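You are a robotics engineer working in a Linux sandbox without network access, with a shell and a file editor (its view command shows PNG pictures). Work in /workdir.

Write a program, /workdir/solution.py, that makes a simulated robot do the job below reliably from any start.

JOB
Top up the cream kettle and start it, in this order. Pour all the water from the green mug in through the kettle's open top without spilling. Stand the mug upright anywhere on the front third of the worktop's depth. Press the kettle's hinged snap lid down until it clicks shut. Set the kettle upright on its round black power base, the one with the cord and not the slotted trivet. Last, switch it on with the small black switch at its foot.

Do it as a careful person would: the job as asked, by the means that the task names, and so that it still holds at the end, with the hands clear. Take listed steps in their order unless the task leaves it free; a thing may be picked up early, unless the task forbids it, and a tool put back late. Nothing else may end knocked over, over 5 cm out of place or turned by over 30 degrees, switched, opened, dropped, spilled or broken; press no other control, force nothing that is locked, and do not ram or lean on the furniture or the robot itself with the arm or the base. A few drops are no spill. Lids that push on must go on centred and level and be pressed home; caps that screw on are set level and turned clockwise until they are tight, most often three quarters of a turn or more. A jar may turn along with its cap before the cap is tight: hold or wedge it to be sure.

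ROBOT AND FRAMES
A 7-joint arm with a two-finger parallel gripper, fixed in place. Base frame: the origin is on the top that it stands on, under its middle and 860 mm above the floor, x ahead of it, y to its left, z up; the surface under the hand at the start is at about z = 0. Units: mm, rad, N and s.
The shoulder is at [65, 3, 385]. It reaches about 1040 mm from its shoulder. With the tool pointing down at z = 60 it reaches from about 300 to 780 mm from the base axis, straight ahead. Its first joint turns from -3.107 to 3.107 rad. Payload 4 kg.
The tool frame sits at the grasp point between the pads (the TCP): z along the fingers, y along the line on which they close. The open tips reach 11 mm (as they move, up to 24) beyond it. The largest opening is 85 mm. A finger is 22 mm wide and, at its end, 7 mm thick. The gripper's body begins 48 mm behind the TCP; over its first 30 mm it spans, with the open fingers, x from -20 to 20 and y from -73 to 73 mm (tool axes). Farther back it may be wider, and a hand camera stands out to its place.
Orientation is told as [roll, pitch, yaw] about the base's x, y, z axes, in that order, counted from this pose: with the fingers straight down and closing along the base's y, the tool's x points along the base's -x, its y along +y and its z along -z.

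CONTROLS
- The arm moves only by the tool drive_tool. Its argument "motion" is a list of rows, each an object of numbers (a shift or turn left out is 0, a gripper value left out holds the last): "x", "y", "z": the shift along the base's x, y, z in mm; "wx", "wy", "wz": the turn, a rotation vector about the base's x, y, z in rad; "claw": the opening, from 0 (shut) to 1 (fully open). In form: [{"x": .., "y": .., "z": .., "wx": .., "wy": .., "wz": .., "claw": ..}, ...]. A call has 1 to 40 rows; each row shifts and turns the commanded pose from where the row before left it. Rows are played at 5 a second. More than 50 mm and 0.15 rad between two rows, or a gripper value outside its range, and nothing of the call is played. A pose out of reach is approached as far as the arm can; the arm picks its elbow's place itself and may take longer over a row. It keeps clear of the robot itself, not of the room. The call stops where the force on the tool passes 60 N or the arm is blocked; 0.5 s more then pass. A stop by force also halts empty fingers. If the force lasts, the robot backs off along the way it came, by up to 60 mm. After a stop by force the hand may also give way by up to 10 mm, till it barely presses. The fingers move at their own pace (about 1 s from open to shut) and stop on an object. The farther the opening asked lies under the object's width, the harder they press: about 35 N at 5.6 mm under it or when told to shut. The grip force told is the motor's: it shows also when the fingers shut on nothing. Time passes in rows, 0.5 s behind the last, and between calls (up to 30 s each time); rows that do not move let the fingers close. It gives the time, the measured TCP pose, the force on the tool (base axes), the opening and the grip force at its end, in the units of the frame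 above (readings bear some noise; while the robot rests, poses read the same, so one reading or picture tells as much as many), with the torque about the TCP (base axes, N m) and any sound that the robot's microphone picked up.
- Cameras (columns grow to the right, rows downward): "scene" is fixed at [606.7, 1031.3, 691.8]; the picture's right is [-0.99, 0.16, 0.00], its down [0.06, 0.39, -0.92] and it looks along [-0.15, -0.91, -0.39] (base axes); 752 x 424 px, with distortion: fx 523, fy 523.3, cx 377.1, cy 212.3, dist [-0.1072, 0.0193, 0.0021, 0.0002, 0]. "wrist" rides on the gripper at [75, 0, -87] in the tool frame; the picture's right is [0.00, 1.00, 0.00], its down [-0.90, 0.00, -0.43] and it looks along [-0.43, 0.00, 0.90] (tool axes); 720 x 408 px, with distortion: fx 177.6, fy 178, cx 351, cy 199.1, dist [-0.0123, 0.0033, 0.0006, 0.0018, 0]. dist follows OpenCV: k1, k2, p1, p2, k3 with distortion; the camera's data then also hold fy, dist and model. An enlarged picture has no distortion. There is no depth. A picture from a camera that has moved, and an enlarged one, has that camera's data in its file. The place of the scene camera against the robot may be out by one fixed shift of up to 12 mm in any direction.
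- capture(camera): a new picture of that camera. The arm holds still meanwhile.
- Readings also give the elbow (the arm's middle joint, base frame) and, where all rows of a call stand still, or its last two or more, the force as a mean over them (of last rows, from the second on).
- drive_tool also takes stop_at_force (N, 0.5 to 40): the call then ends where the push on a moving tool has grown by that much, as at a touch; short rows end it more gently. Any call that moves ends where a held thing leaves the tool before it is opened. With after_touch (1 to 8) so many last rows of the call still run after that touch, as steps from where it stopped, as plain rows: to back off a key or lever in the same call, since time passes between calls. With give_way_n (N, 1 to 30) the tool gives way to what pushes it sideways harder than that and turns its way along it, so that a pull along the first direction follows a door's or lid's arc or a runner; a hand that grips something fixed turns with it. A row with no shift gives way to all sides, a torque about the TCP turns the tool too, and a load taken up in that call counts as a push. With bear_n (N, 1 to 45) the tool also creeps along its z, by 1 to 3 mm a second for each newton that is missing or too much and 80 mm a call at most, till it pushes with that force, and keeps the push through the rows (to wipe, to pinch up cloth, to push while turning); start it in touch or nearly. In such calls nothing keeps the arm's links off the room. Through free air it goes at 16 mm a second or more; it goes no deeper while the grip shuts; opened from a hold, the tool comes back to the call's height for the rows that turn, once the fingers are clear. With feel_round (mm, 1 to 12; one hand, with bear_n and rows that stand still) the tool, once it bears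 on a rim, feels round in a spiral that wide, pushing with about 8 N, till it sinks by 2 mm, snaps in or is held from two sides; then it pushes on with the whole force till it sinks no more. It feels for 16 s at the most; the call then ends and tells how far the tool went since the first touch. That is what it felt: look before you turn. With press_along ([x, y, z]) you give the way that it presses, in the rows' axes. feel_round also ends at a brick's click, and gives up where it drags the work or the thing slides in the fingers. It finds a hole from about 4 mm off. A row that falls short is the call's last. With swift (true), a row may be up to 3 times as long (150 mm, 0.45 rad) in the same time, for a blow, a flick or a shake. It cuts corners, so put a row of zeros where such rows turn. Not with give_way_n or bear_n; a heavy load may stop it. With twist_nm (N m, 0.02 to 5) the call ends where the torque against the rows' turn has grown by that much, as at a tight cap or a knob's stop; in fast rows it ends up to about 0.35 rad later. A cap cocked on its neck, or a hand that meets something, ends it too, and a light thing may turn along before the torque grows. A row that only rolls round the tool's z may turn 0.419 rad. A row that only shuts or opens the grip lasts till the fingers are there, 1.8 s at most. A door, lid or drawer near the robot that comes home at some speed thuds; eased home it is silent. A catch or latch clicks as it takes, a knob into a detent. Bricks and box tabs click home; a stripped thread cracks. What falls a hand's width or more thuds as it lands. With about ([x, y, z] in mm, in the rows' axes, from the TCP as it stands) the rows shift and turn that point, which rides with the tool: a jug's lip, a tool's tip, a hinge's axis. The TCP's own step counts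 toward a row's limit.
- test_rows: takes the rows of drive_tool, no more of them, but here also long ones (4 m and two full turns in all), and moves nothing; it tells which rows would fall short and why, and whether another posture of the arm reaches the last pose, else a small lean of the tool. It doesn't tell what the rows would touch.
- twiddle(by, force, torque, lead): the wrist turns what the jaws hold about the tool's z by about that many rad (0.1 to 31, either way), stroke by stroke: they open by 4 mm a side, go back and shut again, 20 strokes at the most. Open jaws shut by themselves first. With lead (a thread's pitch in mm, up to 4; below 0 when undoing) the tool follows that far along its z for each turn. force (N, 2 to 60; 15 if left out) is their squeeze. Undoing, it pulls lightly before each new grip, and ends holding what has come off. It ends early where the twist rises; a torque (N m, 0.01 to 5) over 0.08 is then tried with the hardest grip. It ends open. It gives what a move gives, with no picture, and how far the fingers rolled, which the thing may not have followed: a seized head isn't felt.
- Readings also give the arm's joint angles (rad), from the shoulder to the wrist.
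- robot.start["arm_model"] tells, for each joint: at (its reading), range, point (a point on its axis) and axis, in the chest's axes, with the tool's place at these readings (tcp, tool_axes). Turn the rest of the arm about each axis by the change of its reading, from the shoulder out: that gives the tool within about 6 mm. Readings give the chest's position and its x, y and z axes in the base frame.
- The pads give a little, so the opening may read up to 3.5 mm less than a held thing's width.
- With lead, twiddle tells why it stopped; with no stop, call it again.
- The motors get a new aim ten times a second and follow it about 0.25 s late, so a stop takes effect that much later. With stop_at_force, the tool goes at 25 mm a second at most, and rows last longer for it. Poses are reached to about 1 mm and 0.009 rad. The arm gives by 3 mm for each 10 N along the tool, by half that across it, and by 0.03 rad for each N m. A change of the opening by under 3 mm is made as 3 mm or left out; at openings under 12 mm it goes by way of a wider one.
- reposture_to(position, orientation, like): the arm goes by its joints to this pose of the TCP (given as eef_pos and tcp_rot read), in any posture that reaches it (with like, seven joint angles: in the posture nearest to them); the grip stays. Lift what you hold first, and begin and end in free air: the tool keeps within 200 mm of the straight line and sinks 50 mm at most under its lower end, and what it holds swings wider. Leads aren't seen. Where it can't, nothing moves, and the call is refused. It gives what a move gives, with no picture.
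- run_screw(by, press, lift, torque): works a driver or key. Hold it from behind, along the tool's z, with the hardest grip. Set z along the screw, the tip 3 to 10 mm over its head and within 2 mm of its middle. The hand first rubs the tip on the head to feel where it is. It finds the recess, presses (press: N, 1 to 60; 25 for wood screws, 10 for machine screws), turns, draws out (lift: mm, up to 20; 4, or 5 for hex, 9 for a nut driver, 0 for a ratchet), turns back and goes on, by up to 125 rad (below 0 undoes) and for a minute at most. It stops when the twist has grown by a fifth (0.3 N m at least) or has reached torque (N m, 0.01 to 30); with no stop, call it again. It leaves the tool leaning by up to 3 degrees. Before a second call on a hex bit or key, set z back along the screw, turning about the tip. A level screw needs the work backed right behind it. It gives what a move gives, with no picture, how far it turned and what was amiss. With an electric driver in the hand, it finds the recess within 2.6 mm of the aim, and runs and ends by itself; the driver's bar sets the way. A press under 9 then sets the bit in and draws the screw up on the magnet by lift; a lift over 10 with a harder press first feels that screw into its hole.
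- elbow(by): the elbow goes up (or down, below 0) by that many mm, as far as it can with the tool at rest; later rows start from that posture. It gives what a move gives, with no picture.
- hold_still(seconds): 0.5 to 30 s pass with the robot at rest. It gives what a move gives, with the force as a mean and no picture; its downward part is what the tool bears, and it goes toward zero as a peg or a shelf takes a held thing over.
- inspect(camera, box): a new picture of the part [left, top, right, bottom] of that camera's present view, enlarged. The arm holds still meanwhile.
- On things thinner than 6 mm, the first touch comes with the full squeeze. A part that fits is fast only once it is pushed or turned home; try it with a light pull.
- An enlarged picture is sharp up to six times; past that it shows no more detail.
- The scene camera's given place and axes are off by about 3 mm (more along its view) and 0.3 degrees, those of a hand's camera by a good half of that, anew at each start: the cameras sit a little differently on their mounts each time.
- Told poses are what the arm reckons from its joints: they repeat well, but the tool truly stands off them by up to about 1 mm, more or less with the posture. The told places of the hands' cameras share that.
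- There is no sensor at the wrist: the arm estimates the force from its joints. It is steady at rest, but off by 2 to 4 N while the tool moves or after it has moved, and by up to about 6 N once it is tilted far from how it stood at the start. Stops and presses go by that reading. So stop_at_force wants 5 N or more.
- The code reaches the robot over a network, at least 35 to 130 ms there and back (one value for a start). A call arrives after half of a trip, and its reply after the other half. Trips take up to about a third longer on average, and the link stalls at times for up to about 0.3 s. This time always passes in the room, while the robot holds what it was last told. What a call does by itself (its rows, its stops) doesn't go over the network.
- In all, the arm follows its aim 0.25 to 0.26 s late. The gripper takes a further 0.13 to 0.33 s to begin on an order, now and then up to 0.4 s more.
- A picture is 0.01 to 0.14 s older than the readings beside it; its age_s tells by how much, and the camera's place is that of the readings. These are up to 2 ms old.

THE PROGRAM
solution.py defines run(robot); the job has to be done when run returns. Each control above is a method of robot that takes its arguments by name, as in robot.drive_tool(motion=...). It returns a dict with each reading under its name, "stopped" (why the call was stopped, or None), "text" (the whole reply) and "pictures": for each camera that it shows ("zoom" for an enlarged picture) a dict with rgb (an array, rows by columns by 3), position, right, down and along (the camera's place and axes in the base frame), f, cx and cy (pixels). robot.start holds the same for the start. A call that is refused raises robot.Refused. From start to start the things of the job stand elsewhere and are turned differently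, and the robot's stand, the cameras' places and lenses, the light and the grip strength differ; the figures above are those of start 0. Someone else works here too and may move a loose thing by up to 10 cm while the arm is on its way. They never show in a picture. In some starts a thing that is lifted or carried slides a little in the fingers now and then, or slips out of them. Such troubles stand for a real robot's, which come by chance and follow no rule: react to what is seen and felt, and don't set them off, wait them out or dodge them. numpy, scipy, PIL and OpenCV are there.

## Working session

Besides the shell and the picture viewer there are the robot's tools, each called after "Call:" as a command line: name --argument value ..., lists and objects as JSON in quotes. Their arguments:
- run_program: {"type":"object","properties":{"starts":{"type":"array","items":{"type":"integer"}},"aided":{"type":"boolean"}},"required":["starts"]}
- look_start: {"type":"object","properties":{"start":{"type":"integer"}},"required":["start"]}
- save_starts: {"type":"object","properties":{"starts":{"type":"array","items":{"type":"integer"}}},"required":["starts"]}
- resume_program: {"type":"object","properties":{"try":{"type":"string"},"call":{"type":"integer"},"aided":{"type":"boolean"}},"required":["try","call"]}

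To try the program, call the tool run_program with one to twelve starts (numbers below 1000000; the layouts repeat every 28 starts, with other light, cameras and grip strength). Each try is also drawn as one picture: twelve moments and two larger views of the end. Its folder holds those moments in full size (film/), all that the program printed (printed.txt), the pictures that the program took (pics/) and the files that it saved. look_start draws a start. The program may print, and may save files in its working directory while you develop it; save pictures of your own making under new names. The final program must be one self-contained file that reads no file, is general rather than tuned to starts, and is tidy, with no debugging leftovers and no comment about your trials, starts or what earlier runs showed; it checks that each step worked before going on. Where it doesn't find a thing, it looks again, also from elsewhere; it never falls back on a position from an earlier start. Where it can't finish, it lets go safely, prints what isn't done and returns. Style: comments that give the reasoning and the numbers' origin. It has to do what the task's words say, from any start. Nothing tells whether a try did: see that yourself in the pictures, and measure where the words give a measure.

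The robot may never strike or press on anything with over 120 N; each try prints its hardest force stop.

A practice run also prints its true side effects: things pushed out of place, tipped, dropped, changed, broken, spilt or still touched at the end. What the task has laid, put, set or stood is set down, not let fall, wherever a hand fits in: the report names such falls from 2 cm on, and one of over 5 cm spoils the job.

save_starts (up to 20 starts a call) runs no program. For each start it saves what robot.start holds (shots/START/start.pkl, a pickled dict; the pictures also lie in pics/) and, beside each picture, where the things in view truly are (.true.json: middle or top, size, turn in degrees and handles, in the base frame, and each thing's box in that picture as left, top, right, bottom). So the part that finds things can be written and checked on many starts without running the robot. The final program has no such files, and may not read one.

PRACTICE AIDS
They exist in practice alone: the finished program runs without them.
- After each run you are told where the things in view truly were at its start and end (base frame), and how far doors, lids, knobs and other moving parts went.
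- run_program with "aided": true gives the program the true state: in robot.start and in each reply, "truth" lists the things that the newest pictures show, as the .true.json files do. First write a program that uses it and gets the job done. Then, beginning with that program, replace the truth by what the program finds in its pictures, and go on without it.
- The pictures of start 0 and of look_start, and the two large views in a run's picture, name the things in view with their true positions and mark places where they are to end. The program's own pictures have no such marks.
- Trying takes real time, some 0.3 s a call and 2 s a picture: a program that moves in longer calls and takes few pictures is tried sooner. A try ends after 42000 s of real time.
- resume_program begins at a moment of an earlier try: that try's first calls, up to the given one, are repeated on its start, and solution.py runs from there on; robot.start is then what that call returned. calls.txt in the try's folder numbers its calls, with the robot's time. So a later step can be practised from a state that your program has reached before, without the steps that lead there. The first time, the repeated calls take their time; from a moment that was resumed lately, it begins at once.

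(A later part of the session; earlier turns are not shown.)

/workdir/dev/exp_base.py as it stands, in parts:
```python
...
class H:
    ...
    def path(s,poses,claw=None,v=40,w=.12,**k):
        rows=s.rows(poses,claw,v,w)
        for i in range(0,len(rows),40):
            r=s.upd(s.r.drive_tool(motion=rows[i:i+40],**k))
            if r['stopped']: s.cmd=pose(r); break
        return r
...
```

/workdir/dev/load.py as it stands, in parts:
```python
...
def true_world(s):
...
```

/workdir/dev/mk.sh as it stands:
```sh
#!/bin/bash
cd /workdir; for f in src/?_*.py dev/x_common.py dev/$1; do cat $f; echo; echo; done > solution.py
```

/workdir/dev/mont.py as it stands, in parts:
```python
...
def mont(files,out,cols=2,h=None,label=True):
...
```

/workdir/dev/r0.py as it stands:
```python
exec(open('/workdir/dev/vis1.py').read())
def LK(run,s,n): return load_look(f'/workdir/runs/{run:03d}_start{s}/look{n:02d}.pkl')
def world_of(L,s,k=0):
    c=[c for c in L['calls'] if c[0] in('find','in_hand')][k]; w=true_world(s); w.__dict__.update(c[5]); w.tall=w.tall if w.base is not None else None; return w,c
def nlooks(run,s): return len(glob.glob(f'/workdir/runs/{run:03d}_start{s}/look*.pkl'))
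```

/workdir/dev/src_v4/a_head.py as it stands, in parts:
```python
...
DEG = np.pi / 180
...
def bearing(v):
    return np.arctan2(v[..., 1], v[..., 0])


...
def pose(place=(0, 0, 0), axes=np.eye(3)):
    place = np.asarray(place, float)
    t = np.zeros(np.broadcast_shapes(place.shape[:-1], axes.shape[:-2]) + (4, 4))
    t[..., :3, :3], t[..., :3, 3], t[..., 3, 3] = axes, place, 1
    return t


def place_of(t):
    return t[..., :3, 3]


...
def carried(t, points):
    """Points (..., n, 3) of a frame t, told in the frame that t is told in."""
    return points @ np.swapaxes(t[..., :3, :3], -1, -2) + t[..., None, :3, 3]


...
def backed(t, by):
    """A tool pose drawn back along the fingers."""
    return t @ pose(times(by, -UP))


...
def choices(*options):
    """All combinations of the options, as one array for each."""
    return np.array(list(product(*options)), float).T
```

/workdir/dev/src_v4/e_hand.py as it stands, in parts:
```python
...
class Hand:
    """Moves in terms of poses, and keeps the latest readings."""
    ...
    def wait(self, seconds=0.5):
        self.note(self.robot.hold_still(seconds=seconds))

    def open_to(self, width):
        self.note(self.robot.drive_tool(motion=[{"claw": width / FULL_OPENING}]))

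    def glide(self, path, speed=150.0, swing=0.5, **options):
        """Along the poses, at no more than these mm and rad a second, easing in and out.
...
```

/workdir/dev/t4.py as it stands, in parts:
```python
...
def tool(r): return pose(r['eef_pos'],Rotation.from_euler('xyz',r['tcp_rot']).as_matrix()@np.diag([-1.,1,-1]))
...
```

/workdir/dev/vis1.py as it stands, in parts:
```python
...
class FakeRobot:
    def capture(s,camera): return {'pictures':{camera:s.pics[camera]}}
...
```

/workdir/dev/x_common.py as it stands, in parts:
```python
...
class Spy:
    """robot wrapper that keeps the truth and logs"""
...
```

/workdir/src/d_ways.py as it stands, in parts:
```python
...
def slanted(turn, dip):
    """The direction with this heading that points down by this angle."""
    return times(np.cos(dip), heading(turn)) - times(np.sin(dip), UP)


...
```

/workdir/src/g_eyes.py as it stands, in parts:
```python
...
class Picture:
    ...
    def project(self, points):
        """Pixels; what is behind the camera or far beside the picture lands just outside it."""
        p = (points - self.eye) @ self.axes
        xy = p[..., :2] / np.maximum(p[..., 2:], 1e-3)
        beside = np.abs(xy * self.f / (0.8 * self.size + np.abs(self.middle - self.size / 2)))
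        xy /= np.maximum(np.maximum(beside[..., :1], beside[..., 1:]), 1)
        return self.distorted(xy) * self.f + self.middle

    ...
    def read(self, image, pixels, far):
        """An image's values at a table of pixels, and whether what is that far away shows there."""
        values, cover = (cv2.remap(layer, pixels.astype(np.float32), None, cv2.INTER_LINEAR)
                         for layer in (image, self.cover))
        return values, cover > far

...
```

View /workdir/view/a.png

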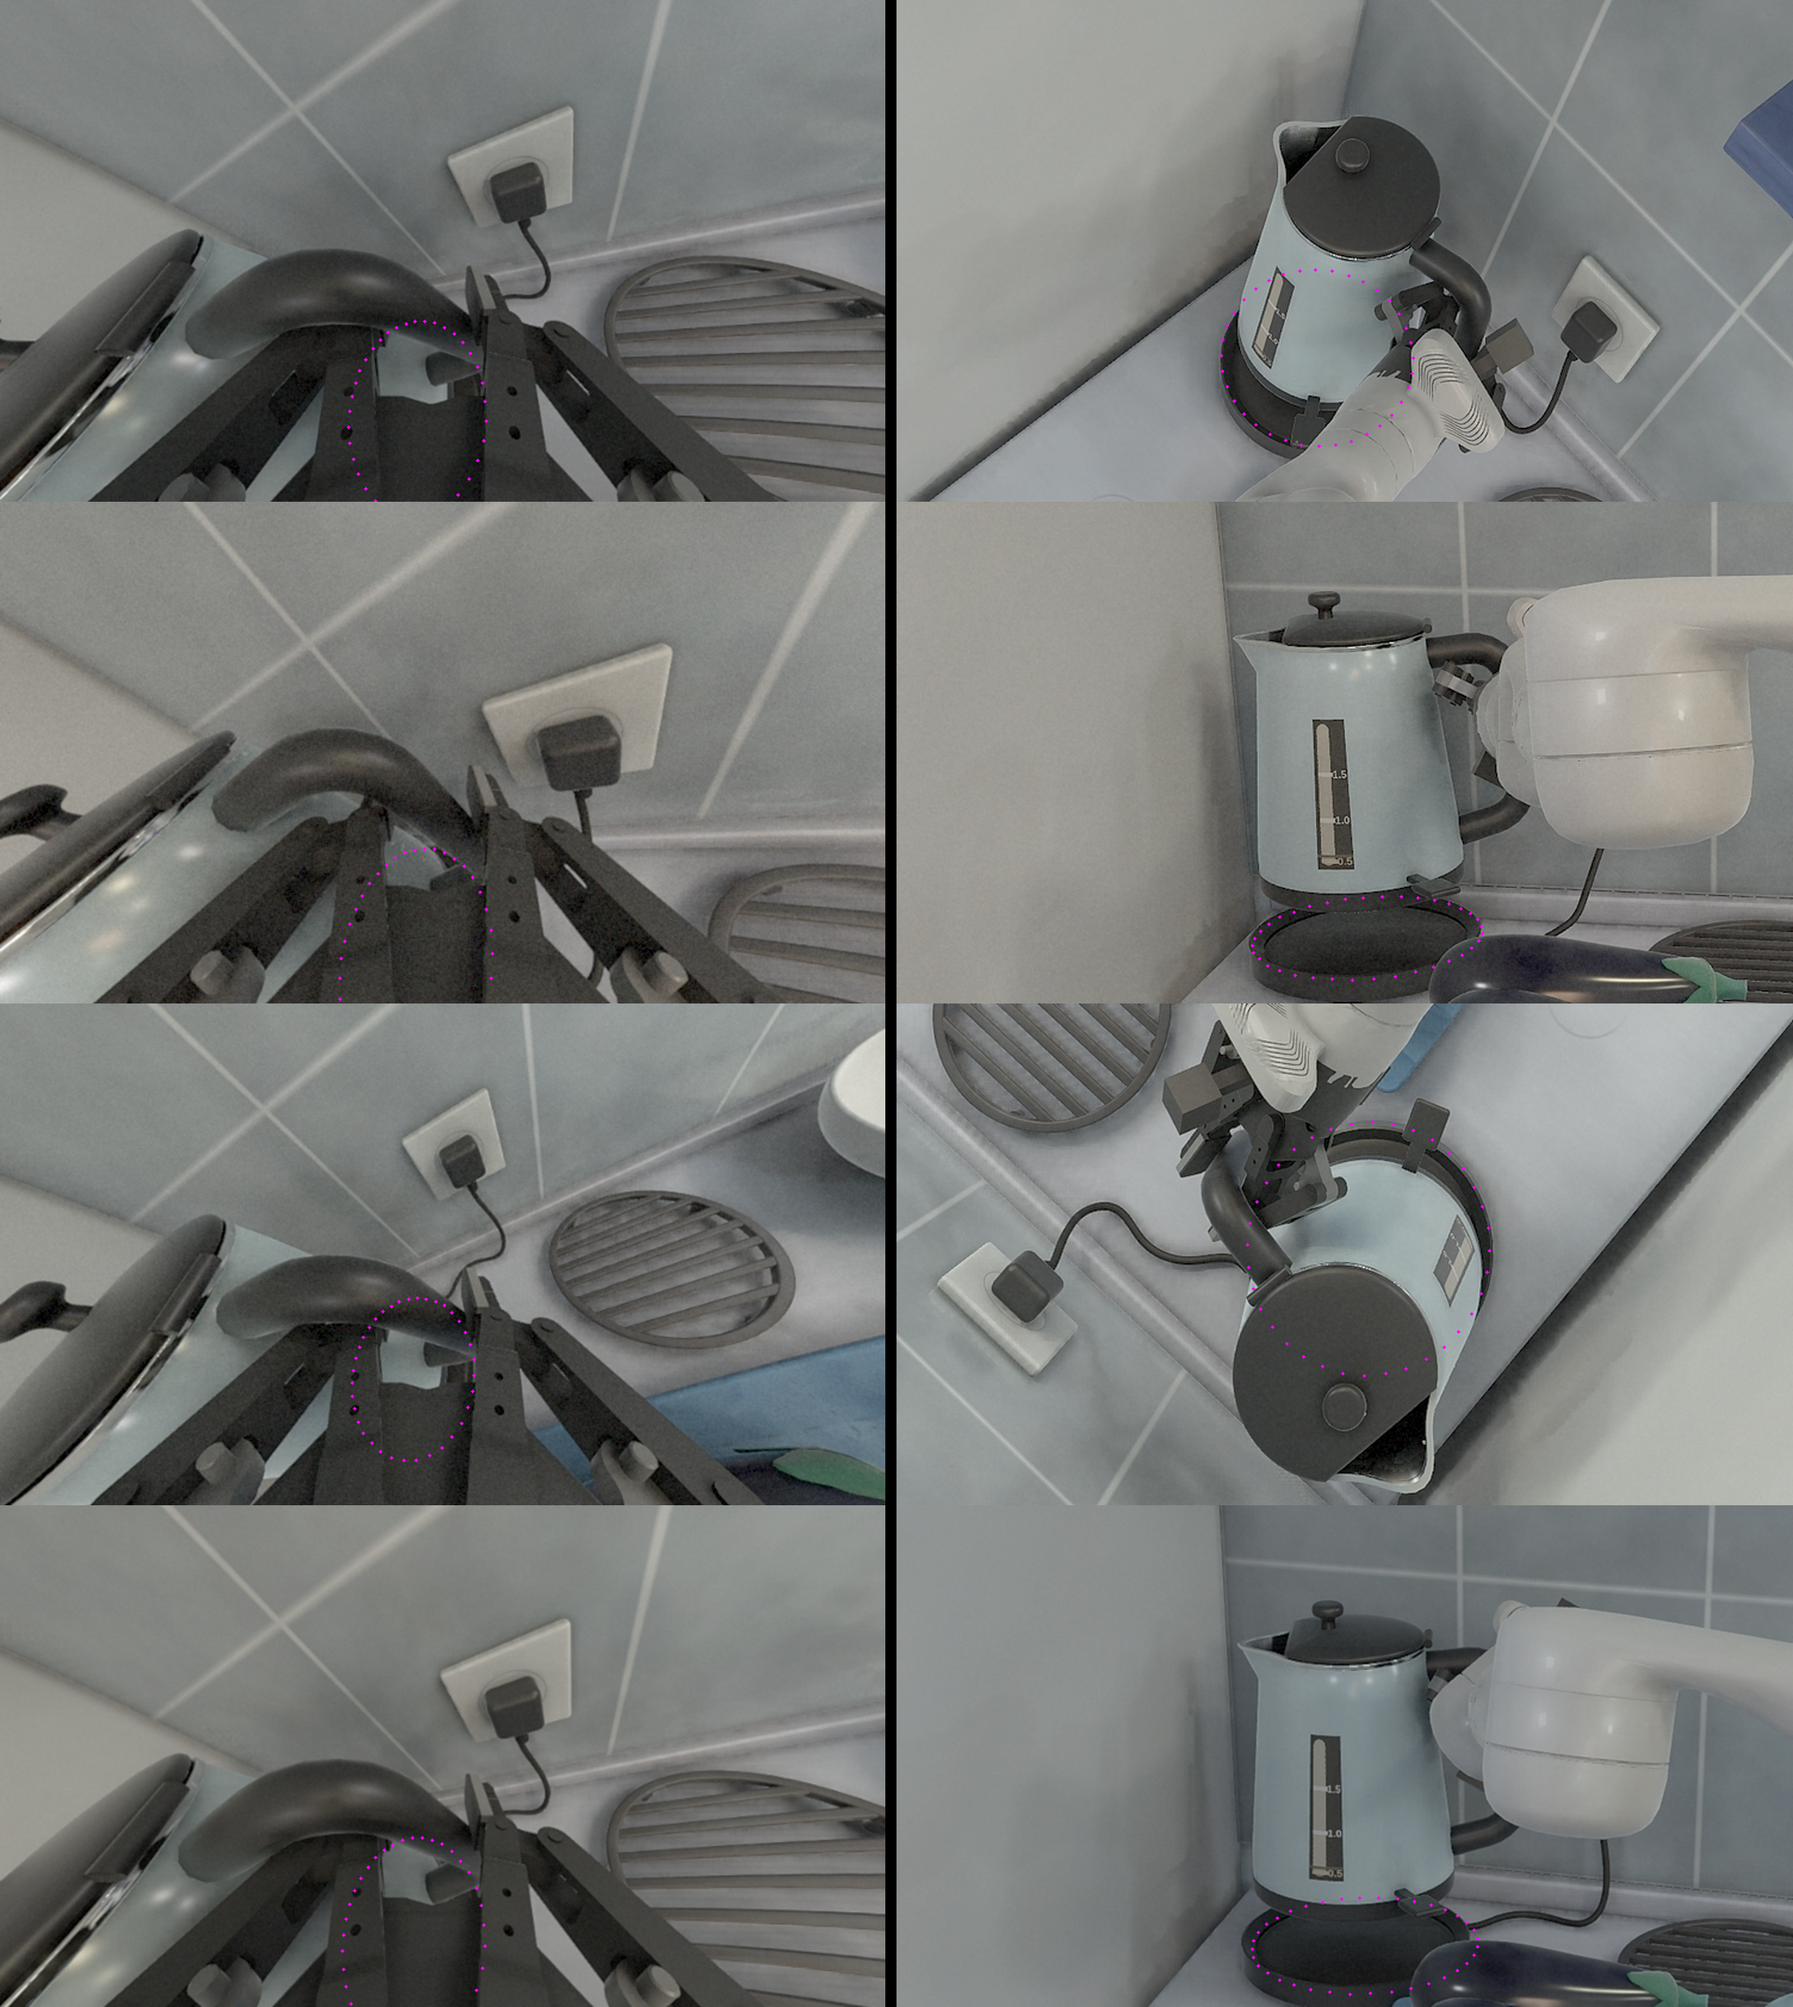

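```bash
cd /workdir && cat > dev/v32.py <<'EOF'
exec(open('/workdir/dev/r0.py').read())
from mont import mont
ims=[]
for a in sys.argv[1:]:
    run,s,n=map(int,a.split(':')); L=LK(run,s,n); W=true_world(s); P=Picture(L['pics']['wrist'],128)
    g=carried(W.room,choices(np.arange(-560,-60,1.),np.arange(-760,-460,1.),[22]).T).reshape(500,300,3)
    im=cv2.remap(P.rgb,P.project(g).astype(np.float32),None,cv2.INTER_CUBIC); ims.append(np.ascontiguousarray((255*(im/255.)**.6).astype(np.uint8).transpose(1,0,2)[:,::-1,::-1]))
mont(ims,'view/a.png',2,300)
EOF
grep -n "LOOK.*find_base" runs/039_start629/spy.txt runs/040_start601/spy.txt runs/041_start601/spy.txt; cat dev/mont.py; python3 dev/v32.py 42:657:35 42:657:37; grep -B1 -A9 "clear_bas drive" runs/041_start601/spy.txt | cut -c1-200 | head -30
```

```text
runs/039_start629/spy.txt:144:    LOOK 32 call 164 clear_base>find_base>look
runs/039_start629/spy.txt:147:    LOOK 33 call 169 clear_base>find_base>look
runs/039_start629/spy.txt:158:    LOOK 34 call 185 clear_base>find_base>look
runs/039_start629/spy.txt:161:    LOOK 35 call 190 clear_base>find_base>look
runs/039_start629/spy.txt:170:    LOOK 38 call 202 clear_base>find_base>look
runs/039_start629/spy.txt:173:    LOOK 39 call 207 clear_base>find_base>look
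import sys,cv2,numpy as np
def mont(files,out,cols=2,h=None,label=True):
    ims=[cv2.imread(f) if isinstance(f,str) else f for f in files]
    if h: ims=[cv2.resize(i,(int(i.shape[1]*h/i.shape[0]),h),interpolation=cv2.INTER_AREA if i.shape[0]>h else cv2.INTER_CUBIC) for i in ims]
    H=max(i.shape[0] for i in ims); W=max(i.shape[1] for i in ims)
    rows=(len(ims)+cols-1)//cols
    M=np.zeros((rows*H,cols*W,3),np.uint8)
    for k,i in enumerate(ims):
        if label and isinstance(files[k],str): cv2.putText(i,files[k].split('/')[-1][:-4],(4,14),0,.5,(0,255,255),1)
        M[k//cols*H:k//cols*H+i.shape[0],k%cols*W:k%cols*W+i.shape[1]]=i
    cv2.imwrite(out,M)
if __name__=='__main__':
    mont(sys.argv[4:],sys.argv[1],int(sys.argv[2]),int(sys.argv[3]) or None)
```

View /workdir/view/a.png

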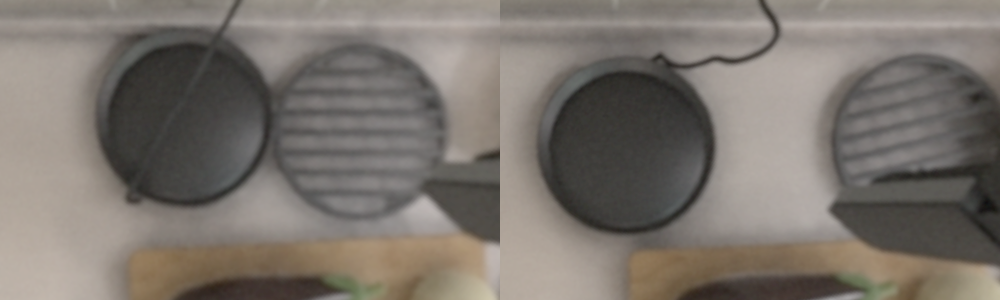

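```bash
cd /workdir && ls runs/042_start657 | grep -v look | head; ls runs/042_start657/film; cat runs/042_start657/printed.txt | head -20; python3 dev/v32.py 42:657:34 42:657:36 39:629:33 39:629:35; grep -n "clear_bas\|base" runs/041_start601/printed.txt | head -20
```

```text
calls.txt
film
film.png
pics
printed.txt
solution.py
spy.txt
00_0s.png
01_46s.png
02_85s.png
03_148s.png
04_190s.png
05_241s.png
06_292s.png
07_342s.png
08_387s.png
09_440s.png
10_461s.png
11_501s.png
Trying to pour the water: the mug has slid in the fingers.
Trying to pour the water: the mug has slid in the fingers.
Trying to set the kettle on its base: a move fell short.
Trying to set the kettle on its base: there is no clear way to put the kettle down.
Trying to set the kettle on its base: there is no clear way to put the kettle down.
Trying to set the kettle on its base: there is no clear way to put the kettle down.
Trying to set the kettle on its base: there is no clear way to put the kettle down.
Trying to set the kettle on its base: there is no clear way to put the kettle down.
Trying to set the kettle on its base: there is no clear way to put the kettle down.
Trying to set the kettle on its base: there is no clear way to put the kettle down.
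Trying to set the kettle on its base: there is no clear way to put the kettle down.
Trying to set the kettle on its base: there is no clear way to put the kettle down.
Not done: set the kettle on its base; switch it on
calls 240 real 1695 cpu 144
```

View /workdir/view/a.png

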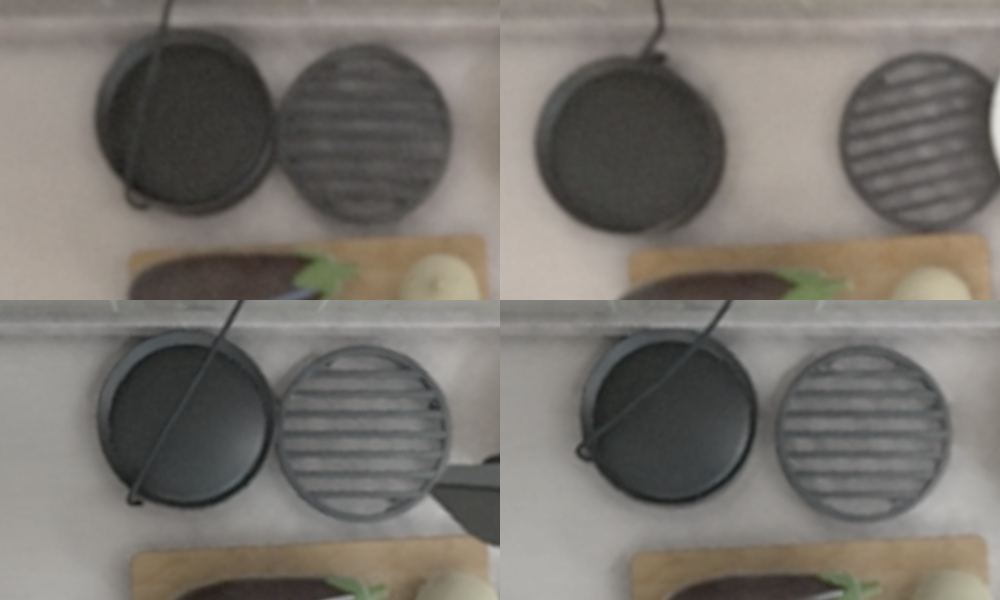

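```bash
cd /workdir && for d in 040_start601 041_start601; do echo == $d; ls runs/$d | tr '\n' ' '; cat runs/$d/printed.txt | cut -c1-200 | head -30; cat runs/$d/spy.txt | cut -c1-200 | head -30; tail -12 runs/$d/solution.py; done; ls -d runs/*start13 runs/*start41 runs/*start69 runs/*start545 runs/*start517 2>/dev/null; python3 - <<'EOF'
import glob,re
print([d for d in sorted(glob.glob('/workdir/runs/*')) if int(d.split('start')[1])%28==13])
EOF
```

```text
== 040_start601
calls.txt film film.png pics printed.txt solution.py spy.txt 1.1831754856084866
[160. 165. 168. 166. 162. 150. 137. 124. 110.]
down [[699.0, -537.0, 17.0], 10.0] [ 723. -501.   57.] [-1.6  0.7 -0.3] None 26.4
shut [[699.0, -537.0, 17.0], 10.0] [ 723. -501.   58.] [-1.8  0.5 -0.2] None 4.8
lead [[706.0, -540.0, 17.0], 1.0] [ 737. -508.   58.] [-2.8 -0.7 -0.4] None 4.8
lead [[711.0, -540.0, 17.0], -10.0] [ 750. -519.   58.] [-4.6 -2.1  0.6] None 4.8
lead [[717.0, -540.0, 17.0], -22.0] [ 762. -532.   56.] [-8.8 -5.6  4.1] None 4.8
lead [[723.0, -540.0, 17.0], -33.0] [ 770. -549.   52.] [-9.9 -2.9  4.9] None 4.8
lead [[726.0, -540.0, 17.0], -44.0] [ 770. -562.   47.] [-1.9  3.1  1.2] None 4.8
lead [[718.0, -540.0, 17.0], -66.0] [ 754. -588.   50.] [-0.1  2.4 -1.2] None 4.8
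lead [[711.0, -540.0, 17.0], -78.0] [ 736. -601.   50.] [ 1.4  1.9 -1.3] None 4.8
lead [[704.0, -539.0, 17.0], -89.0] [ 717. -610.   49.] [ 2.5  1.4 -1.2] None 4.8
open [[704.0, -540.0, 17.0], -89.0] [ 717. -610.   49.] [ 0.5  2.  -0.6] None 17.5
up [[698.0, -539.0, 17.0], -92.0] [ 696. -546.  110.] [ 0.3 -1.5 -1.1] None 17.5
view [[698.0, -539.0, 17.0], -92.0] [ 669. -386.  406.] [-2.7 -0.4 -1.8] None 85.2
  6 <module> drive 200.6 [ 660 -478  118] F [ 0  0 -2] w 26.4 0   
  7 <module> drive 205.4 [ 723 -501   57] F [-2  1  0] w 26.4 0   
  8 <module> hold_ 206.5 [ 723 -501   58] F [-2  1  0] w 26.4 0   
  9 <module> drive 208.1 [ 723 -501   58] F [-2  1  0] w 4.8 35   
  10 <module> hold_ 209.1 [ 723 -501   58] F [-2  0  0] w 4.8 35   
  11 <module> drive 210.9 [ 737 -508   58] F [-3 -1  0] w 4.8 35   [(base, [[706, -540, 17], 1])]
  12 <module> hold_ 212.0 [ 737 -508   59] F [-3 -1  0] w 4.8 36   
  14 <module> drive 214.0 [ 750 -519   58] F [-5 -3  0] w 4.8 35   [(base, [[711, -540, 17], -10])]
  15 <module> hold_ 215.0 [ 750 -519   58] F [-5 -2  1] w 4.8 35   
  17 <module> drive 216.9 [ 762 -532   56] F [-9 -5  4] w 4.8 35   [(base, [[717, -540, 17], -22])]
  18 <module> hold_ 218.0 [ 762 -532   56] F [-9 -6  4] w 4.8 35   
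  20 <module> drive 220.1 [ 770 -549   52] F [-10  -3   5] w 4.8 35   [(base, [[723, -540, 17], -33])]
  21 <module> hold_ 221.1 [ 770 -548   52] F [-10  -3   5] w 4.8 35   
  23 <module> drive 223.2 [ 770 -562   47] F [-2  4  3] w 4.8 35   [(base, [[726, -539, 17], -44])]
  24 <module> hold_ 224.3 [ 770 -563   47] F [-2  3  1] w 4.8 35   [(base, [[726, -540, 17], -44])]
  26 <module> drive 226.8 [ 754 -588   50] F [ 0  3 -1] w 4.8 35   [(base, [[718, -540, 17], -65])]
  27 <module> hold_ 227.9 [ 753 -588   51] F [ 0  2 -1] w 4.8 35   [(base, [[718, -540, 17], -66])]
  29 <module> drive 229.9 [ 736 -601   50] F [ 0  2 -2] w 4.8 34   [(base, [[711, -540, 17], -78])]
  30 <module> hold_ 231.0 [ 736 -602   50] F [ 1  2 -1] w 4.8 35   
  32 <module> drive 233.1 [ 717 -610   49] F [2 2 0] w 4.8 35   [(base, [[704, -539, 17], -89])]
  33 <module> hold_ 234.2 [ 717 -610   49] F [ 2  1 -1] w 4.8 35   
  35 <module> drive 235.6 [ 717 -610   49] F [ 0  2 -1] w 17.5 0   
  36 <module> hold_ 236.7 [ 717 -610   49] F [ 0  2 -1] w 17.5 0   [(base, [[704, -540, 17], -89])]
  37 <module> drive 239.3 [ 696 -546  110] F [ 0 -1 -1] w 17.5 0   [(base, [[698, -539, 17], -92])]
  38 <module> hold_ 240.4 [ 696 -546  109] F [ 0 -2 -1] w 17.5 0   
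  44 <module> drive 251.7 [ 669 -386  406] F [-3  0 -2] w 85.2 0   
  45 <module> hold_ 252.8 [ 669 -386  406] F [-3  0 -2] w 85.2 0   
        if pic: S.capture(camera='wrist')
        k=S.T.get('kettle base'); print(t,k and [k['top'],k['yaw']], place_of(h.tool).round(),np.round(r['wrist_force'],1),h.stopped and h.stopped[:20],h.width)
    p=best_way(h.arm,W,cord_ways(W,rim),near=h.q); print(p.cost)
    h.travel(W,p.posture,p.paths[0][0]); h.open_to(26)
    path=p.paths[1]; sp=place_of(path@pose(12*UP)); print(np.linalg.norm(sp-W.plug(),axis=1).round())
    h.glide(p.paths[0],25,stop_at_force=8); rep('down'); h.open_to(0); rep('shut')
    for q in path[1:]:
        h.glide(q,25,stop_at_force=20); rep('lead',True)
    h.open_to(18); rep('open'); h.glide(p.paths[2],60); rep('up',True)
    h.travel(W,qv,view); h.open_to(85); rep('view',True)


== 041_start601
calls.txt film film.png pics printed.txt solution.py spy.txt 1.1246604263386502
[160. 160. 160. 160. 157. 153. 140. 124. 109.]
down [[699.0, -537.0, 17.0], 10.0] [ 722. -501.   58.] [ 1.1 -0.5 -0.6] None 26.4
shut [[699.0, -537.0, 17.0], 10.0] [ 722. -500.   58.] [ 0.7 -0.4 -0.6] None 4.8
lead [[705.0, -540.0, 17.0], -2.0] [ 738. -513.   56.] [-0.7  1.1 -1.8] None 4.8
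lead [[709.0, -540.0, 17.0], -14.0] [ 750. -526.   54.] [-3.1  1.5  0.7] None 4.8
lead [[712.0, -540.0, 17.0], -24.0] [ 760. -541.   51.] [-2.8  0.3  2.3] None 4.8
lead [[718.0, -540.0, 17.0], -38.0] [ 766. -558.   49.] [0.  1.1 0.6] None 4.8
lead [[722.0, -540.0, 17.0], -51.0] [ 767. -574.   50.] [-0.1  4.7 -0.9] None 4.8
lead [[721.0, -540.0, 17.0], -66.0] [ 756. -590.   50.] [ 1.2  3.  -3.3] None 4.8
lead [[717.0, -540.0, 17.0], -80.0] [ 739. -603.   50.] [ 3.   4.3 -1. ] None 4.8
lead [[708.0, -540.0, 17.0], -91.0] [ 717. -609.   50.] [ 2.5  2.3 -0.6] None 4.8
open [[708.0, -540.0, 17.0], -91.0] [ 717. -609.   50.] [2.4 1.2 0.3] None 18.0
up [[699.0, -539.0, 17.0], -97.0] [ 697. -546.  111.] [-0.6 -0.9 -2.3] None 18.0
view [[699.0, -539.0, 17.0], -97.0] [ 669. -387.  406.] [-1.4 -0.2 -2.1] None 85.2
  6 travel drive 200.2 [ 659 -479  116] F [-2  1  0] w 85.2 0   
  7 <module> drive 202.0 [ 659 -478  115] F [-2  1  0] w 26.4 0   
  8 <module> drive 206.8 [ 722 -501   58] F [ 1  0 -1] w 26.4 0   
  9 <module> hold_ 207.9 [ 722 -500   58] F [ 1  0 -1] w 26.4 0   
  10 <module> drive 209.5 [ 722 -500   58] F [ 1  0 -1] w 4.8 35   
  11 <module> hold_ 210.5 [ 722 -500   58] F [ 1  0 -1] w 4.8 35   
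  12 <module> drive 212.5 [ 738 -513   56] F [-1  1 -2] w 4.8 35   [(base, [[705, -540, 17], -2])]
  13 <module> hold_ 213.6 [ 738 -513   56] F [-1  1 -2] w 4.8 35   
  15 <module> drive 215.5 [ 750 -526   54] F [-3  2  0] w 4.8 35   [(base, [[709, -540, 17], -14])]
  16 <module> hold_ 216.6 [ 750 -526   55] F [-3  2  1] w 4.8 35   
  18 <module> drive 218.4 [ 760 -541   51] F [-4  1  3] w 4.8 35   [(base, [[712, -540, 17], -24])]
  19 <module> hold_ 219.5 [ 760 -542   50] F [-3  0  2] w 4.8 35   
  21 <module> drive 221.4 [ 766 -558   49] F [0 2 0] w 4.8 35   [(base, [[718, -540, 17], -38])]
  22 <module> hold_ 222.4 [ 766 -558   49] F [0 1 1] w 4.8 35   
  24 <module> drive 224.3 [ 767 -574   50] F [ 0  5 -1] w 4.8 35   [(base, [[722, -540, 17], -51])]
  25 <module> hold_ 225.4 [ 767 -574   50] F [ 0  5 -1] w 4.8 35   
  27 <module> drive 227.3 [ 756 -590   50] F [ 2  3 -3] w 4.8 35   [(base, [[721, -540, 17], -66])]
  28 <module> hold_ 228.3 [ 756 -590   50] F [ 1  3 -3] w 4.8 35   
  30 <module> drive 230.4 [ 739 -603   50] F [ 3  4 -1] w 4.8 35   [(base, [[717, -540, 17], -80])]
  31 <module> hold_ 231.5 [ 739 -603   50] F [ 3  4 -1] w 4.8 35   
  33 <module> drive 233.6 [ 717 -609   50] F [ 3  3 -1] w 4.8 35   [(base, [[708, -540, 17], -91])]
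  34 <module> hold_ 234.6 [ 717 -609   50] F [ 2  2 -1] w 4.8 35   
  36 <module> drive 236.1 [ 717 -609   50] F [2 1 0] w 18.0 0   
  37 <module> hold_ 237.2 [ 717 -609   50] F [2 1 0] w 18.0 0   
  38 <module> drive 239.8 [ 697 -546  111] F [-2 -1 -2] w 18.0 0   [(base, [[699, -539, 17], -97])]
  39 <module> hold_ 240.9 [ 697 -546  110] F [-1 -1 -2] w 18.0 0   
  45 <module> drive 252.3 [ 669 -387  406] F [-1  0 -2] w 85.2 0   
  46 <module> hold_ 253.4 [ 669 -387  406] F [-1  0 -2] w 85.2 0   
        if pic: S.capture(camera='wrist')
        k=S.T.get('kettle base'); print(t,k and [k['top'],k['yaw']], place_of(h.tool).round(),np.round(r['wrist_force'],1),h.stopped and h.stopped[:20],h.width)
    p=best_way(h.arm,W,cord_ways(W,rim),near=h.q); print(p.cost)
    h.travel(W,p.posture,p.paths[0][0]); h.open_to(26)
    path=p.paths[1]; sp=place_of(path@pose(12*UP)); print(np.linalg.norm(sp-W.plug(),axis=1).round())
    h.glide(p.paths[0],25,stop_at_force=8); rep('down'); h.open_to(0); rep('shut')
    for q in path[1:]:
        h.glide(q,25,stop_at_force=20); rep('lead',True)
    h.open_to(18); rep('open'); h.glide(p.paths[2],60); rep('up',True)
    h.travel(W,qv,view); h.open_to(85); rep('view',True)


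runs/019_start13
runs/021_start517
runs/033_start517
runs/034_start517
runs/035_start517
runs/036_start517
runs/037_start517
runs/038_start41
runs/038_start69
['/workdir/runs/019_start13', '/workdir/runs/021_start517', '/workdir/runs/033_start517', '/workdir/runs/034_start517', '/workdir/runs/035_start517', '/workdir/runs/036_start517', '/workdir/runs/037_start517', '/workdir/runs/038_start125', '/workdir/runs/038_start153', '/workdir/runs/038_start181', '/workdir/runs/038_start41', '/workdir/runs/038_start69', '/workdir/runs/038_start97', '/workdir/runs/039_start601', '/workdir/runs/039_start629', '/workdir/runs/040_start601', '/workdir/runs/041_start601', '/workdir/runs/042_start657']
```

```bash
cd /workdir && python3 dev/mont.py view/a.png 2 480 runs/042_start657/film/06_292s.png runs/042_start657/film/07_342s.png runs/042_start657/film/08_387s.png runs/042_start657/film/11_501s.png; sed -n 160,180p runs/042_start657/calls.txt | cut -c1-200
```

```text
160 306.9 s capture
161 312.4 s reposture_to
162 314.7 s reposture_to
163 317.1 s reposture_to
164 319.3 s reposture_to
165 322.1 s reposture_to
166 324.7 s drive_tool
167 329.5 s drive_tool
168 331.1 s drive_tool
169 338.6 s drive_tool
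170 339.8 s drive_tool
171 342.4 s drive_tool
172 344.1 s reposture_to
173 345.8 s reposture_to
174 347.5 s reposture_to
175 349.1 s reposture_to
176 351.1 s drive_tool
177 351.3 s capture
178 351.4 s capture
179 354.3 s reposture_to
180 356.3 s reposture_to
```

View /workdir/view/a.png

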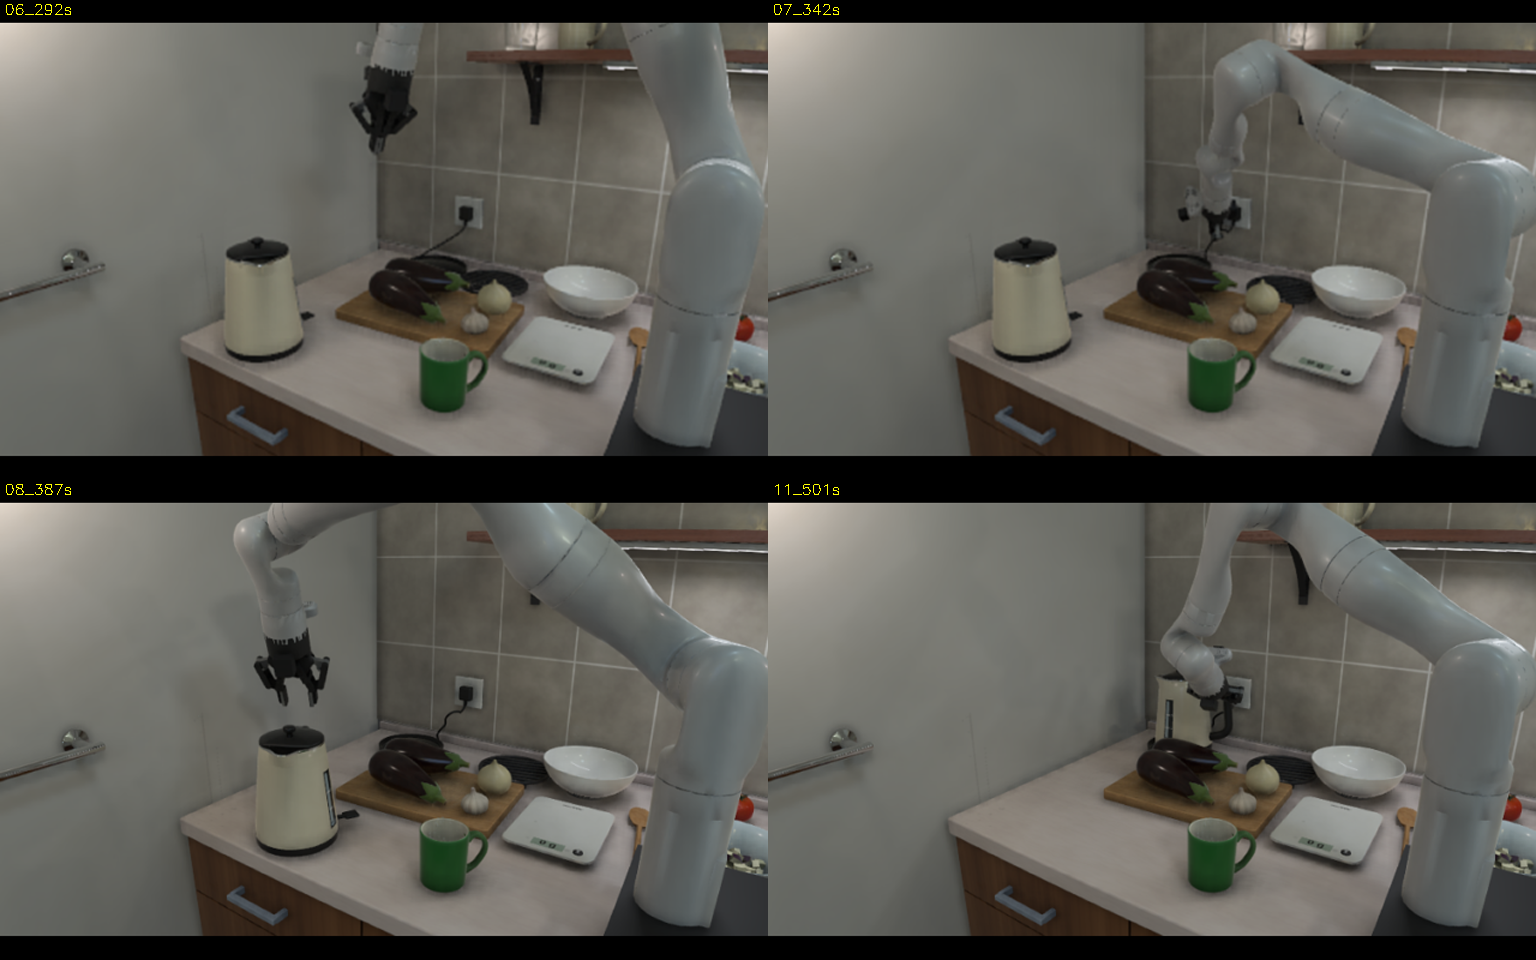

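```bash
cd /workdir && cat > dev/x8.py <<'EOF'
def run(robot):
    S=Spy(robot); h=Hand(S)
    def rep(t):
        T={}
        for c in ('wrist','scene'):
            for x in S.capture(camera=c).get('truth',[]):
                if 'base' in x['name'] or 'trivet' in x['name']: T[x['name']+('t' if 'top' in x else '')]=(x.get('top') or x.get('centre'),x.get('yaw'),x.get('tilt'))
        print(t,place_of(h.tool).round(),h.width,T)
    rep('led'); h.wait(1); rep('waited'); h.open_to(18); rep('open'); h.wait(1); rep('waited'); h.glide(backed(h.tool,30),60); rep('30'); h.glide(backed(h.tool,60),60); rep('90')
EOF
dev/mk.sh x8.py
```

```text
(no output)
```

Call:
resume_program --try "042_start657" --call 169 --aided true

```text
start 657: the program ran to its end; ended at 349 s after 17 calls; force stops 0; side effects: none; picture: runs/050_start657/film.png
truly, at the start (base frame, mm): mug middle [404.0, -25.0, 48.0], turned 145.0 degrees; kettle middle [808.0, -6.0, 98.0], turned -36.0 degrees; worktop top [164.0, -32.0, 0.0], turned 180.0 degrees; kettle lid middle [826.0, -18.0, 256.0], turned to 81.9 degrees (shut 0.0, open 82.0); kettle base top [699.0, -537.0, 17.0], turned 10.0 degrees; kettle switch middle [771.0, -98.0, 22.0], turned to -0.0 degrees (shut 0.0, open 14.0)
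truly, at the end (base frame, mm): mug middle [382.0, -32.0, 48.0], turned -135.0 degrees; kettle middle [809.0, -6.0, 98.0], turned -36.0 degrees; worktop top [164.0, -32.0, 0.0], turned 180.0 degrees; kettle lid middle [786.0, 11.0, 199.0], turned to -0.0 degrees (shut 0.0, open 82.0); kettle base top [691.0, -524.0, 17.0], turned -109.0 degrees; kettle switch middle [771.0, -98.0, 22.0], turned to 0.0 degrees (shut 0.0, open 14.0); kettle base cord middle [679.0, -591.0, 74.0]; kettle base plug middle [650.0, -631.0, 160.0], turned 180.0 degrees; kettle base middle [691.0, -524.0, 12.0], turned -129.0 degrees; trivet middle [507.0, -522.0, 9.0], turned -177.0 degrees; aubergine middle [619.0, -350.0, 62.0], turned -168.0 degrees; wooden board middle [570.0, -290.0, 11.0], turned -177.0 degrees; onion middle [445.0, -350.0, 61.0], turned 180.0 degrees; aubergine middle [599.0, -235.0, 63.0], turned 172.0 degrees; garlic bulb middle [440.0, -240.0, 48.0], turned 180.0 degrees; serving bowl middle [280.0, -515.0, 38.0], turned 180.0 degrees
truly, parts that move: kettle lid turns from 0 (shut) to 82 (open) degrees: 81.9 at the start, -0 to 81.9 on the way, -0 at the end; kettle switch turns from 0 (shut) to 14 (open) degrees: -0 at the start, -0 to -0 on the way, 0 at the end; top wide drawer slides from 0 (shut) to 380 (open) mm: 0 at the start, 0 to 0 on the way, 0 at the end; kitchen scale tare button slides from 0 (shut) to 2 (open) mm: -0 at the start, -0 to -0 on the way, -0 at the end
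led [ 710. -613.   51.] 4.4 {'kettle baset': ([702.0, -539.0, 17.0], -89.0, None), 'kettle base cord': ([698.0, -604.0, 61.0], None, None), 'kettle base': ([702.0, -539.0, 12.0], -109.0, 0), 'kettle base plug': ([650.0, -631.0, 160.0], 180.0, 90), 'trivet': ([520.0, -525.0, 9.0], 180.0, 0)}
waited [ 710. -613.   51.] 4.4 {'kettle baset': ([702.0, -539.0, 17.0], -89.0, None), 'kettle base cord': ([698.0, -604.0, 61.0], None, None), 'kettle base': ([702.0, -539.0, 12.0], -109.0, 0), 'kettle base plug': ([650.0, -631.0, 160.0], 180.0, 90), 'trivet': ([520.0, -525.0, 9.0], 180.0, 0)}
open [ 710. -613.   51.] 18.4 {'kettle baset': ([701.0, -540.0, 17.0], -90.0, None), 'kettle base cord': ([696.0, -603.0, 59.0], None, None), 'kettle base': ([701.0, -540.0, 12.0], -110.0, 0), 'kettle base plug': ([650.0, -631.0, 160.0], 180.0, 90), 'trivet': ([520.0, -525.0, 9.0], 180.0, 0)}
waited [ 710. -613.   52.] 18.4 {'kettle baset': ([701.0, -540.0, 17.0], -90.0, None), 'kettle base cord': ([696.0, -603.0, 59.0], None, None), 'kettle base': ([701.0, -540.0, 12.0], -110.0, 0), 'kettle base plug': ([650.0, -631.0, 160.0], 180.0, 90), 'trivet': ([520.0, -525.0, 9.0], 180.0, 0)}
30 [ 700. -595.   73.] 18.4 {'kettle baset': ([697.0, -540.0, 17.0], -95.0, None), 'kettle base cord': ([690.0, -598.0, 67.0], None, None), 'kettle base': ([697.0, -540.0, 12.0], -115.0, 0), 'kettle base plug': ([650.0, -631.0, 160.0], 180.0, 90), 'trivet': ([518.0, -525.0, 9.0], -180.0, 0)}
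90 [ 679. -560.  119.] 18.4 {'kettle baset': ([691.0, -524.0, 17.0], -109.0, None), 'kettle base cord': ([679.0, -591.0, 74.0], None, None), 'kettle base plug': ([650.0, -631.0, 160.0], 180.0, 90), 'kettle base': ([691.0, -524.0, 12.0], -129.0, 0), 'trivet': ([507.0, -522.0, 9.0], -177.0, 0)}
```

```bash
cd /workdir && ls runs/050_start657/pics | grep png | tr '\n' ' '; python3 - <<'EOF'
import glob,cv2,sys,numpy as np
sys.path.insert(0,'dev'); from mont import mont
f=sorted(glob.glob('runs/050_start657/pics/*wrist.png'))
ims=[(255*(cv2.imread(x)[150:408,200:520]/255.)**.55).astype(np.uint8) for x in [f[0],f[3],f[4],f[5]]]
mont(ims,'view/a.png',2,516)
EOF
```

```text
201_wrist.png 202_scene.png 204_wrist.png 205_scene.png 207_wrist.png 208_scene.png 210_wrist.png 211_scene.png 213_wrist.png 214_scene.png 216_wrist.png 217_scene.png 
```

View /workdir/view/a.png

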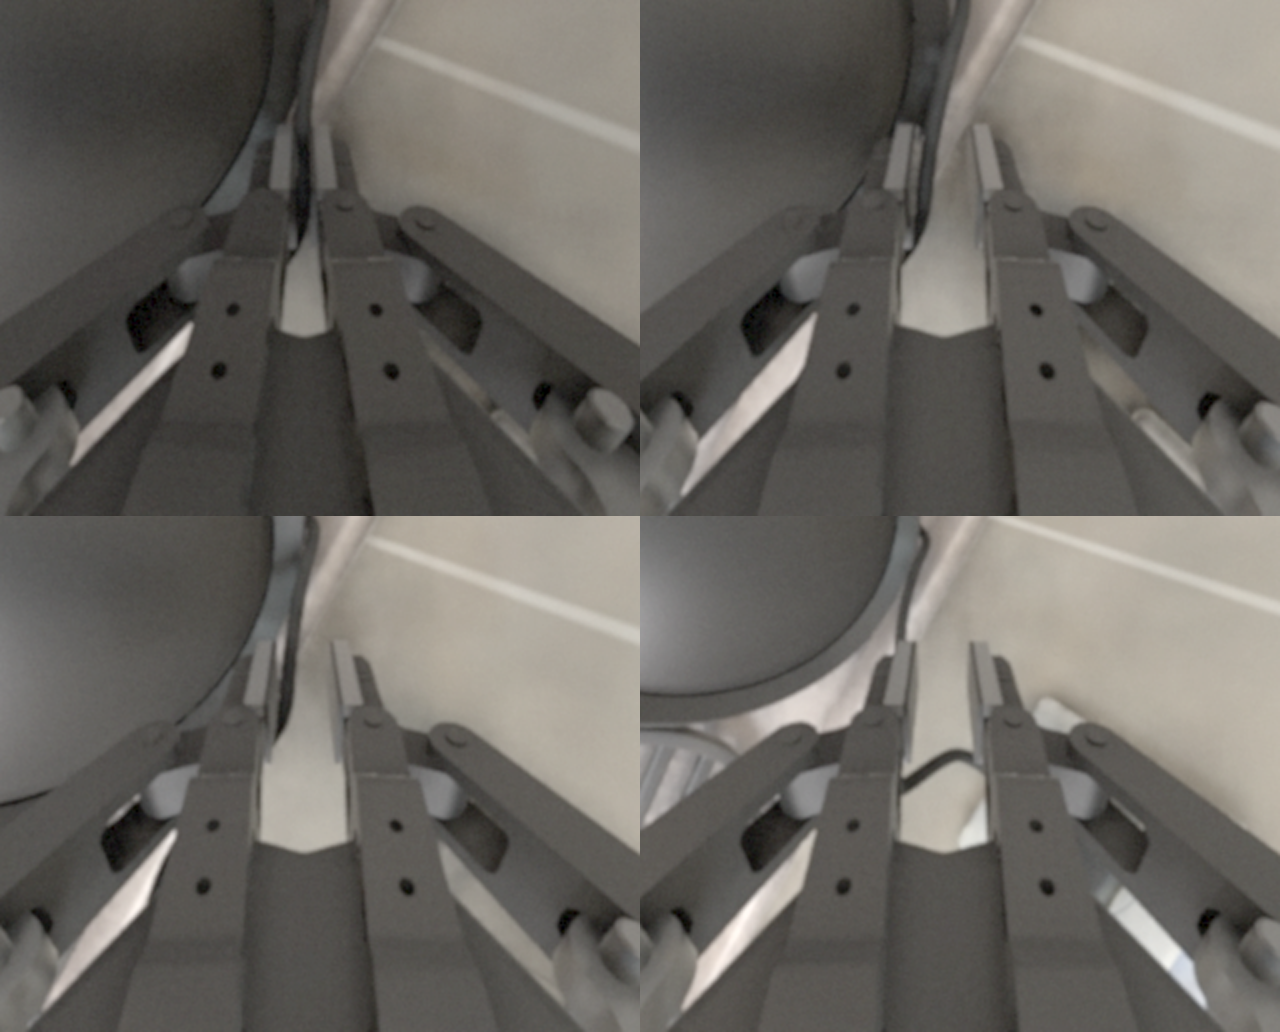

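```bash
cd /workdir && cat > dev/x8.py <<'EOF'
def run(robot):
    S=Spy(robot); h=Hand(S)
    def rep(t):
        T={}
        for c in ('wrist',):
            for x in S.capture(camera=c).get('truth',[]):
                if x['name'] in('kettle base','trivet','kettle base cord') and 'top' not in x: T[x['name']]=(x.get('top') or x.get('centre'),x.get('yaw'))
        print(t,place_of(h.tool).round(),h.width,h.stopped,T)
    print(h.tool[:3,:3].T.round(2).tolist())
    h.open_to(18); d=-slanted(bearing(h.tool[:3,2]),12*DEG)
    for k in range(3): h.glide(pose(17*d)@h.tool,25); rep('flat')
    h.glide(backed(h.tool,60),60); rep('90')
EOF
dev/mk.sh x8.py
```

```text
(no output)
```

Call:
resume_program --try "042_start657" --call 169 --aided true

```text
start 657: the program ran to its end; ended at 348 s after 9 calls; force stops 0; side effects: none; picture: runs/051_start657/film.png
truly, at the start (base frame, mm): mug middle [404.0, -25.0, 48.0], turned 145.0 degrees; kettle middle [808.0, -6.0, 98.0], turned -36.0 degrees; worktop top [164.0, -32.0, 0.0], turned 180.0 degrees; kettle lid middle [826.0, -18.0, 256.0], turned to 81.9 degrees (shut 0.0, open 82.0); kettle base top [699.0, -537.0, 17.0], turned 10.0 degrees; kettle switch middle [771.0, -98.0, 22.0], turned to -0.0 degrees (shut 0.0, open 14.0)
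truly, at the end (base frame, mm): mug middle [382.0, -32.0, 48.0], turned -135.0 degrees; kettle middle [809.0, -6.0, 98.0], turned -36.0 degrees; worktop top [164.0, -32.0, 0.0], turned 180.0 degrees; kettle lid middle [786.0, 11.0, 199.0], turned to -0.0 degrees (shut 0.0, open 82.0); kettle base top [696.0, -538.0, 17.0], turned -96.0 degrees; kettle switch middle [771.0, -98.0, 22.0], turned to 0.0 degrees (shut 0.0, open 14.0); kettle base cord middle [691.0, -595.0, 68.0]; kettle base middle [696.0, -538.0, 12.0], turned -116.0 degrees; kettle base plug middle [650.0, -631.0, 160.0], turned 180.0 degrees; trivet middle [516.0, -525.0, 9.0], turned -180.0 degrees; aubergine middle [619.0, -350.0, 62.0], turned -168.0 degrees; wooden board middle [570.0, -290.0, 11.0], turned -177.0 degrees; onion middle [445.0, -350.0, 61.0], turned 180.0 degrees; aubergine middle [599.0, -235.0, 63.0], turned 172.0 degrees; garlic bulb middle [440.0, -240.0, 48.0], turned 180.0 degrees; serving bowl middle [280.0, -515.0, 38.0], turned 180.0 degrees
truly, parts that move: kettle lid turns from 0 (shut) to 82 (open) degrees: 81.9 at the start, -0 to 81.9 on the way, -0 at the end; kettle switch turns from 0 (shut) to 14 (open) degrees: -0 at the start, -0 to -0 on the way, 0 at the end
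[[0.8, 0.59, -0.1], [0.49, -0.56, 0.67], [0.33, -0.59, -0.74]]
flat [ 702. -599.   55.] 18.4 None {'kettle base cord': ([691.0, -598.0, 62.0], None), 'kettle base': ([699.0, -540.0, 12.0], -112.0), 'trivet': ([520.0, -525.0, 9.0], 180.0)}
flat [ 694. -585.   59.] 18.4 None {'kettle base cord': ([687.0, -594.0, 64.0], None), 'kettle base': ([697.0, -539.0, 12.0], -115.0), 'trivet': ([518.0, -525.0, 9.0], -180.0)}
flat [ 686. -570.   62.] 18.4 None {'kettle base cord': ([689.0, -592.0, 66.0], None), 'kettle base': ([696.0, -538.0, 12.0], -116.0), 'trivet': ([516.0, -525.0, 9.0], -180.0)}
90 [ 665. -535.  106.] 18.4 None {'kettle base cord': ([691.0, -595.0, 68.0], None), 'kettle base': ([696.0, -538.0, 12.0], -116.0), 'trivet': ([516.0, -525.0, 9.0], -180.0)}
```

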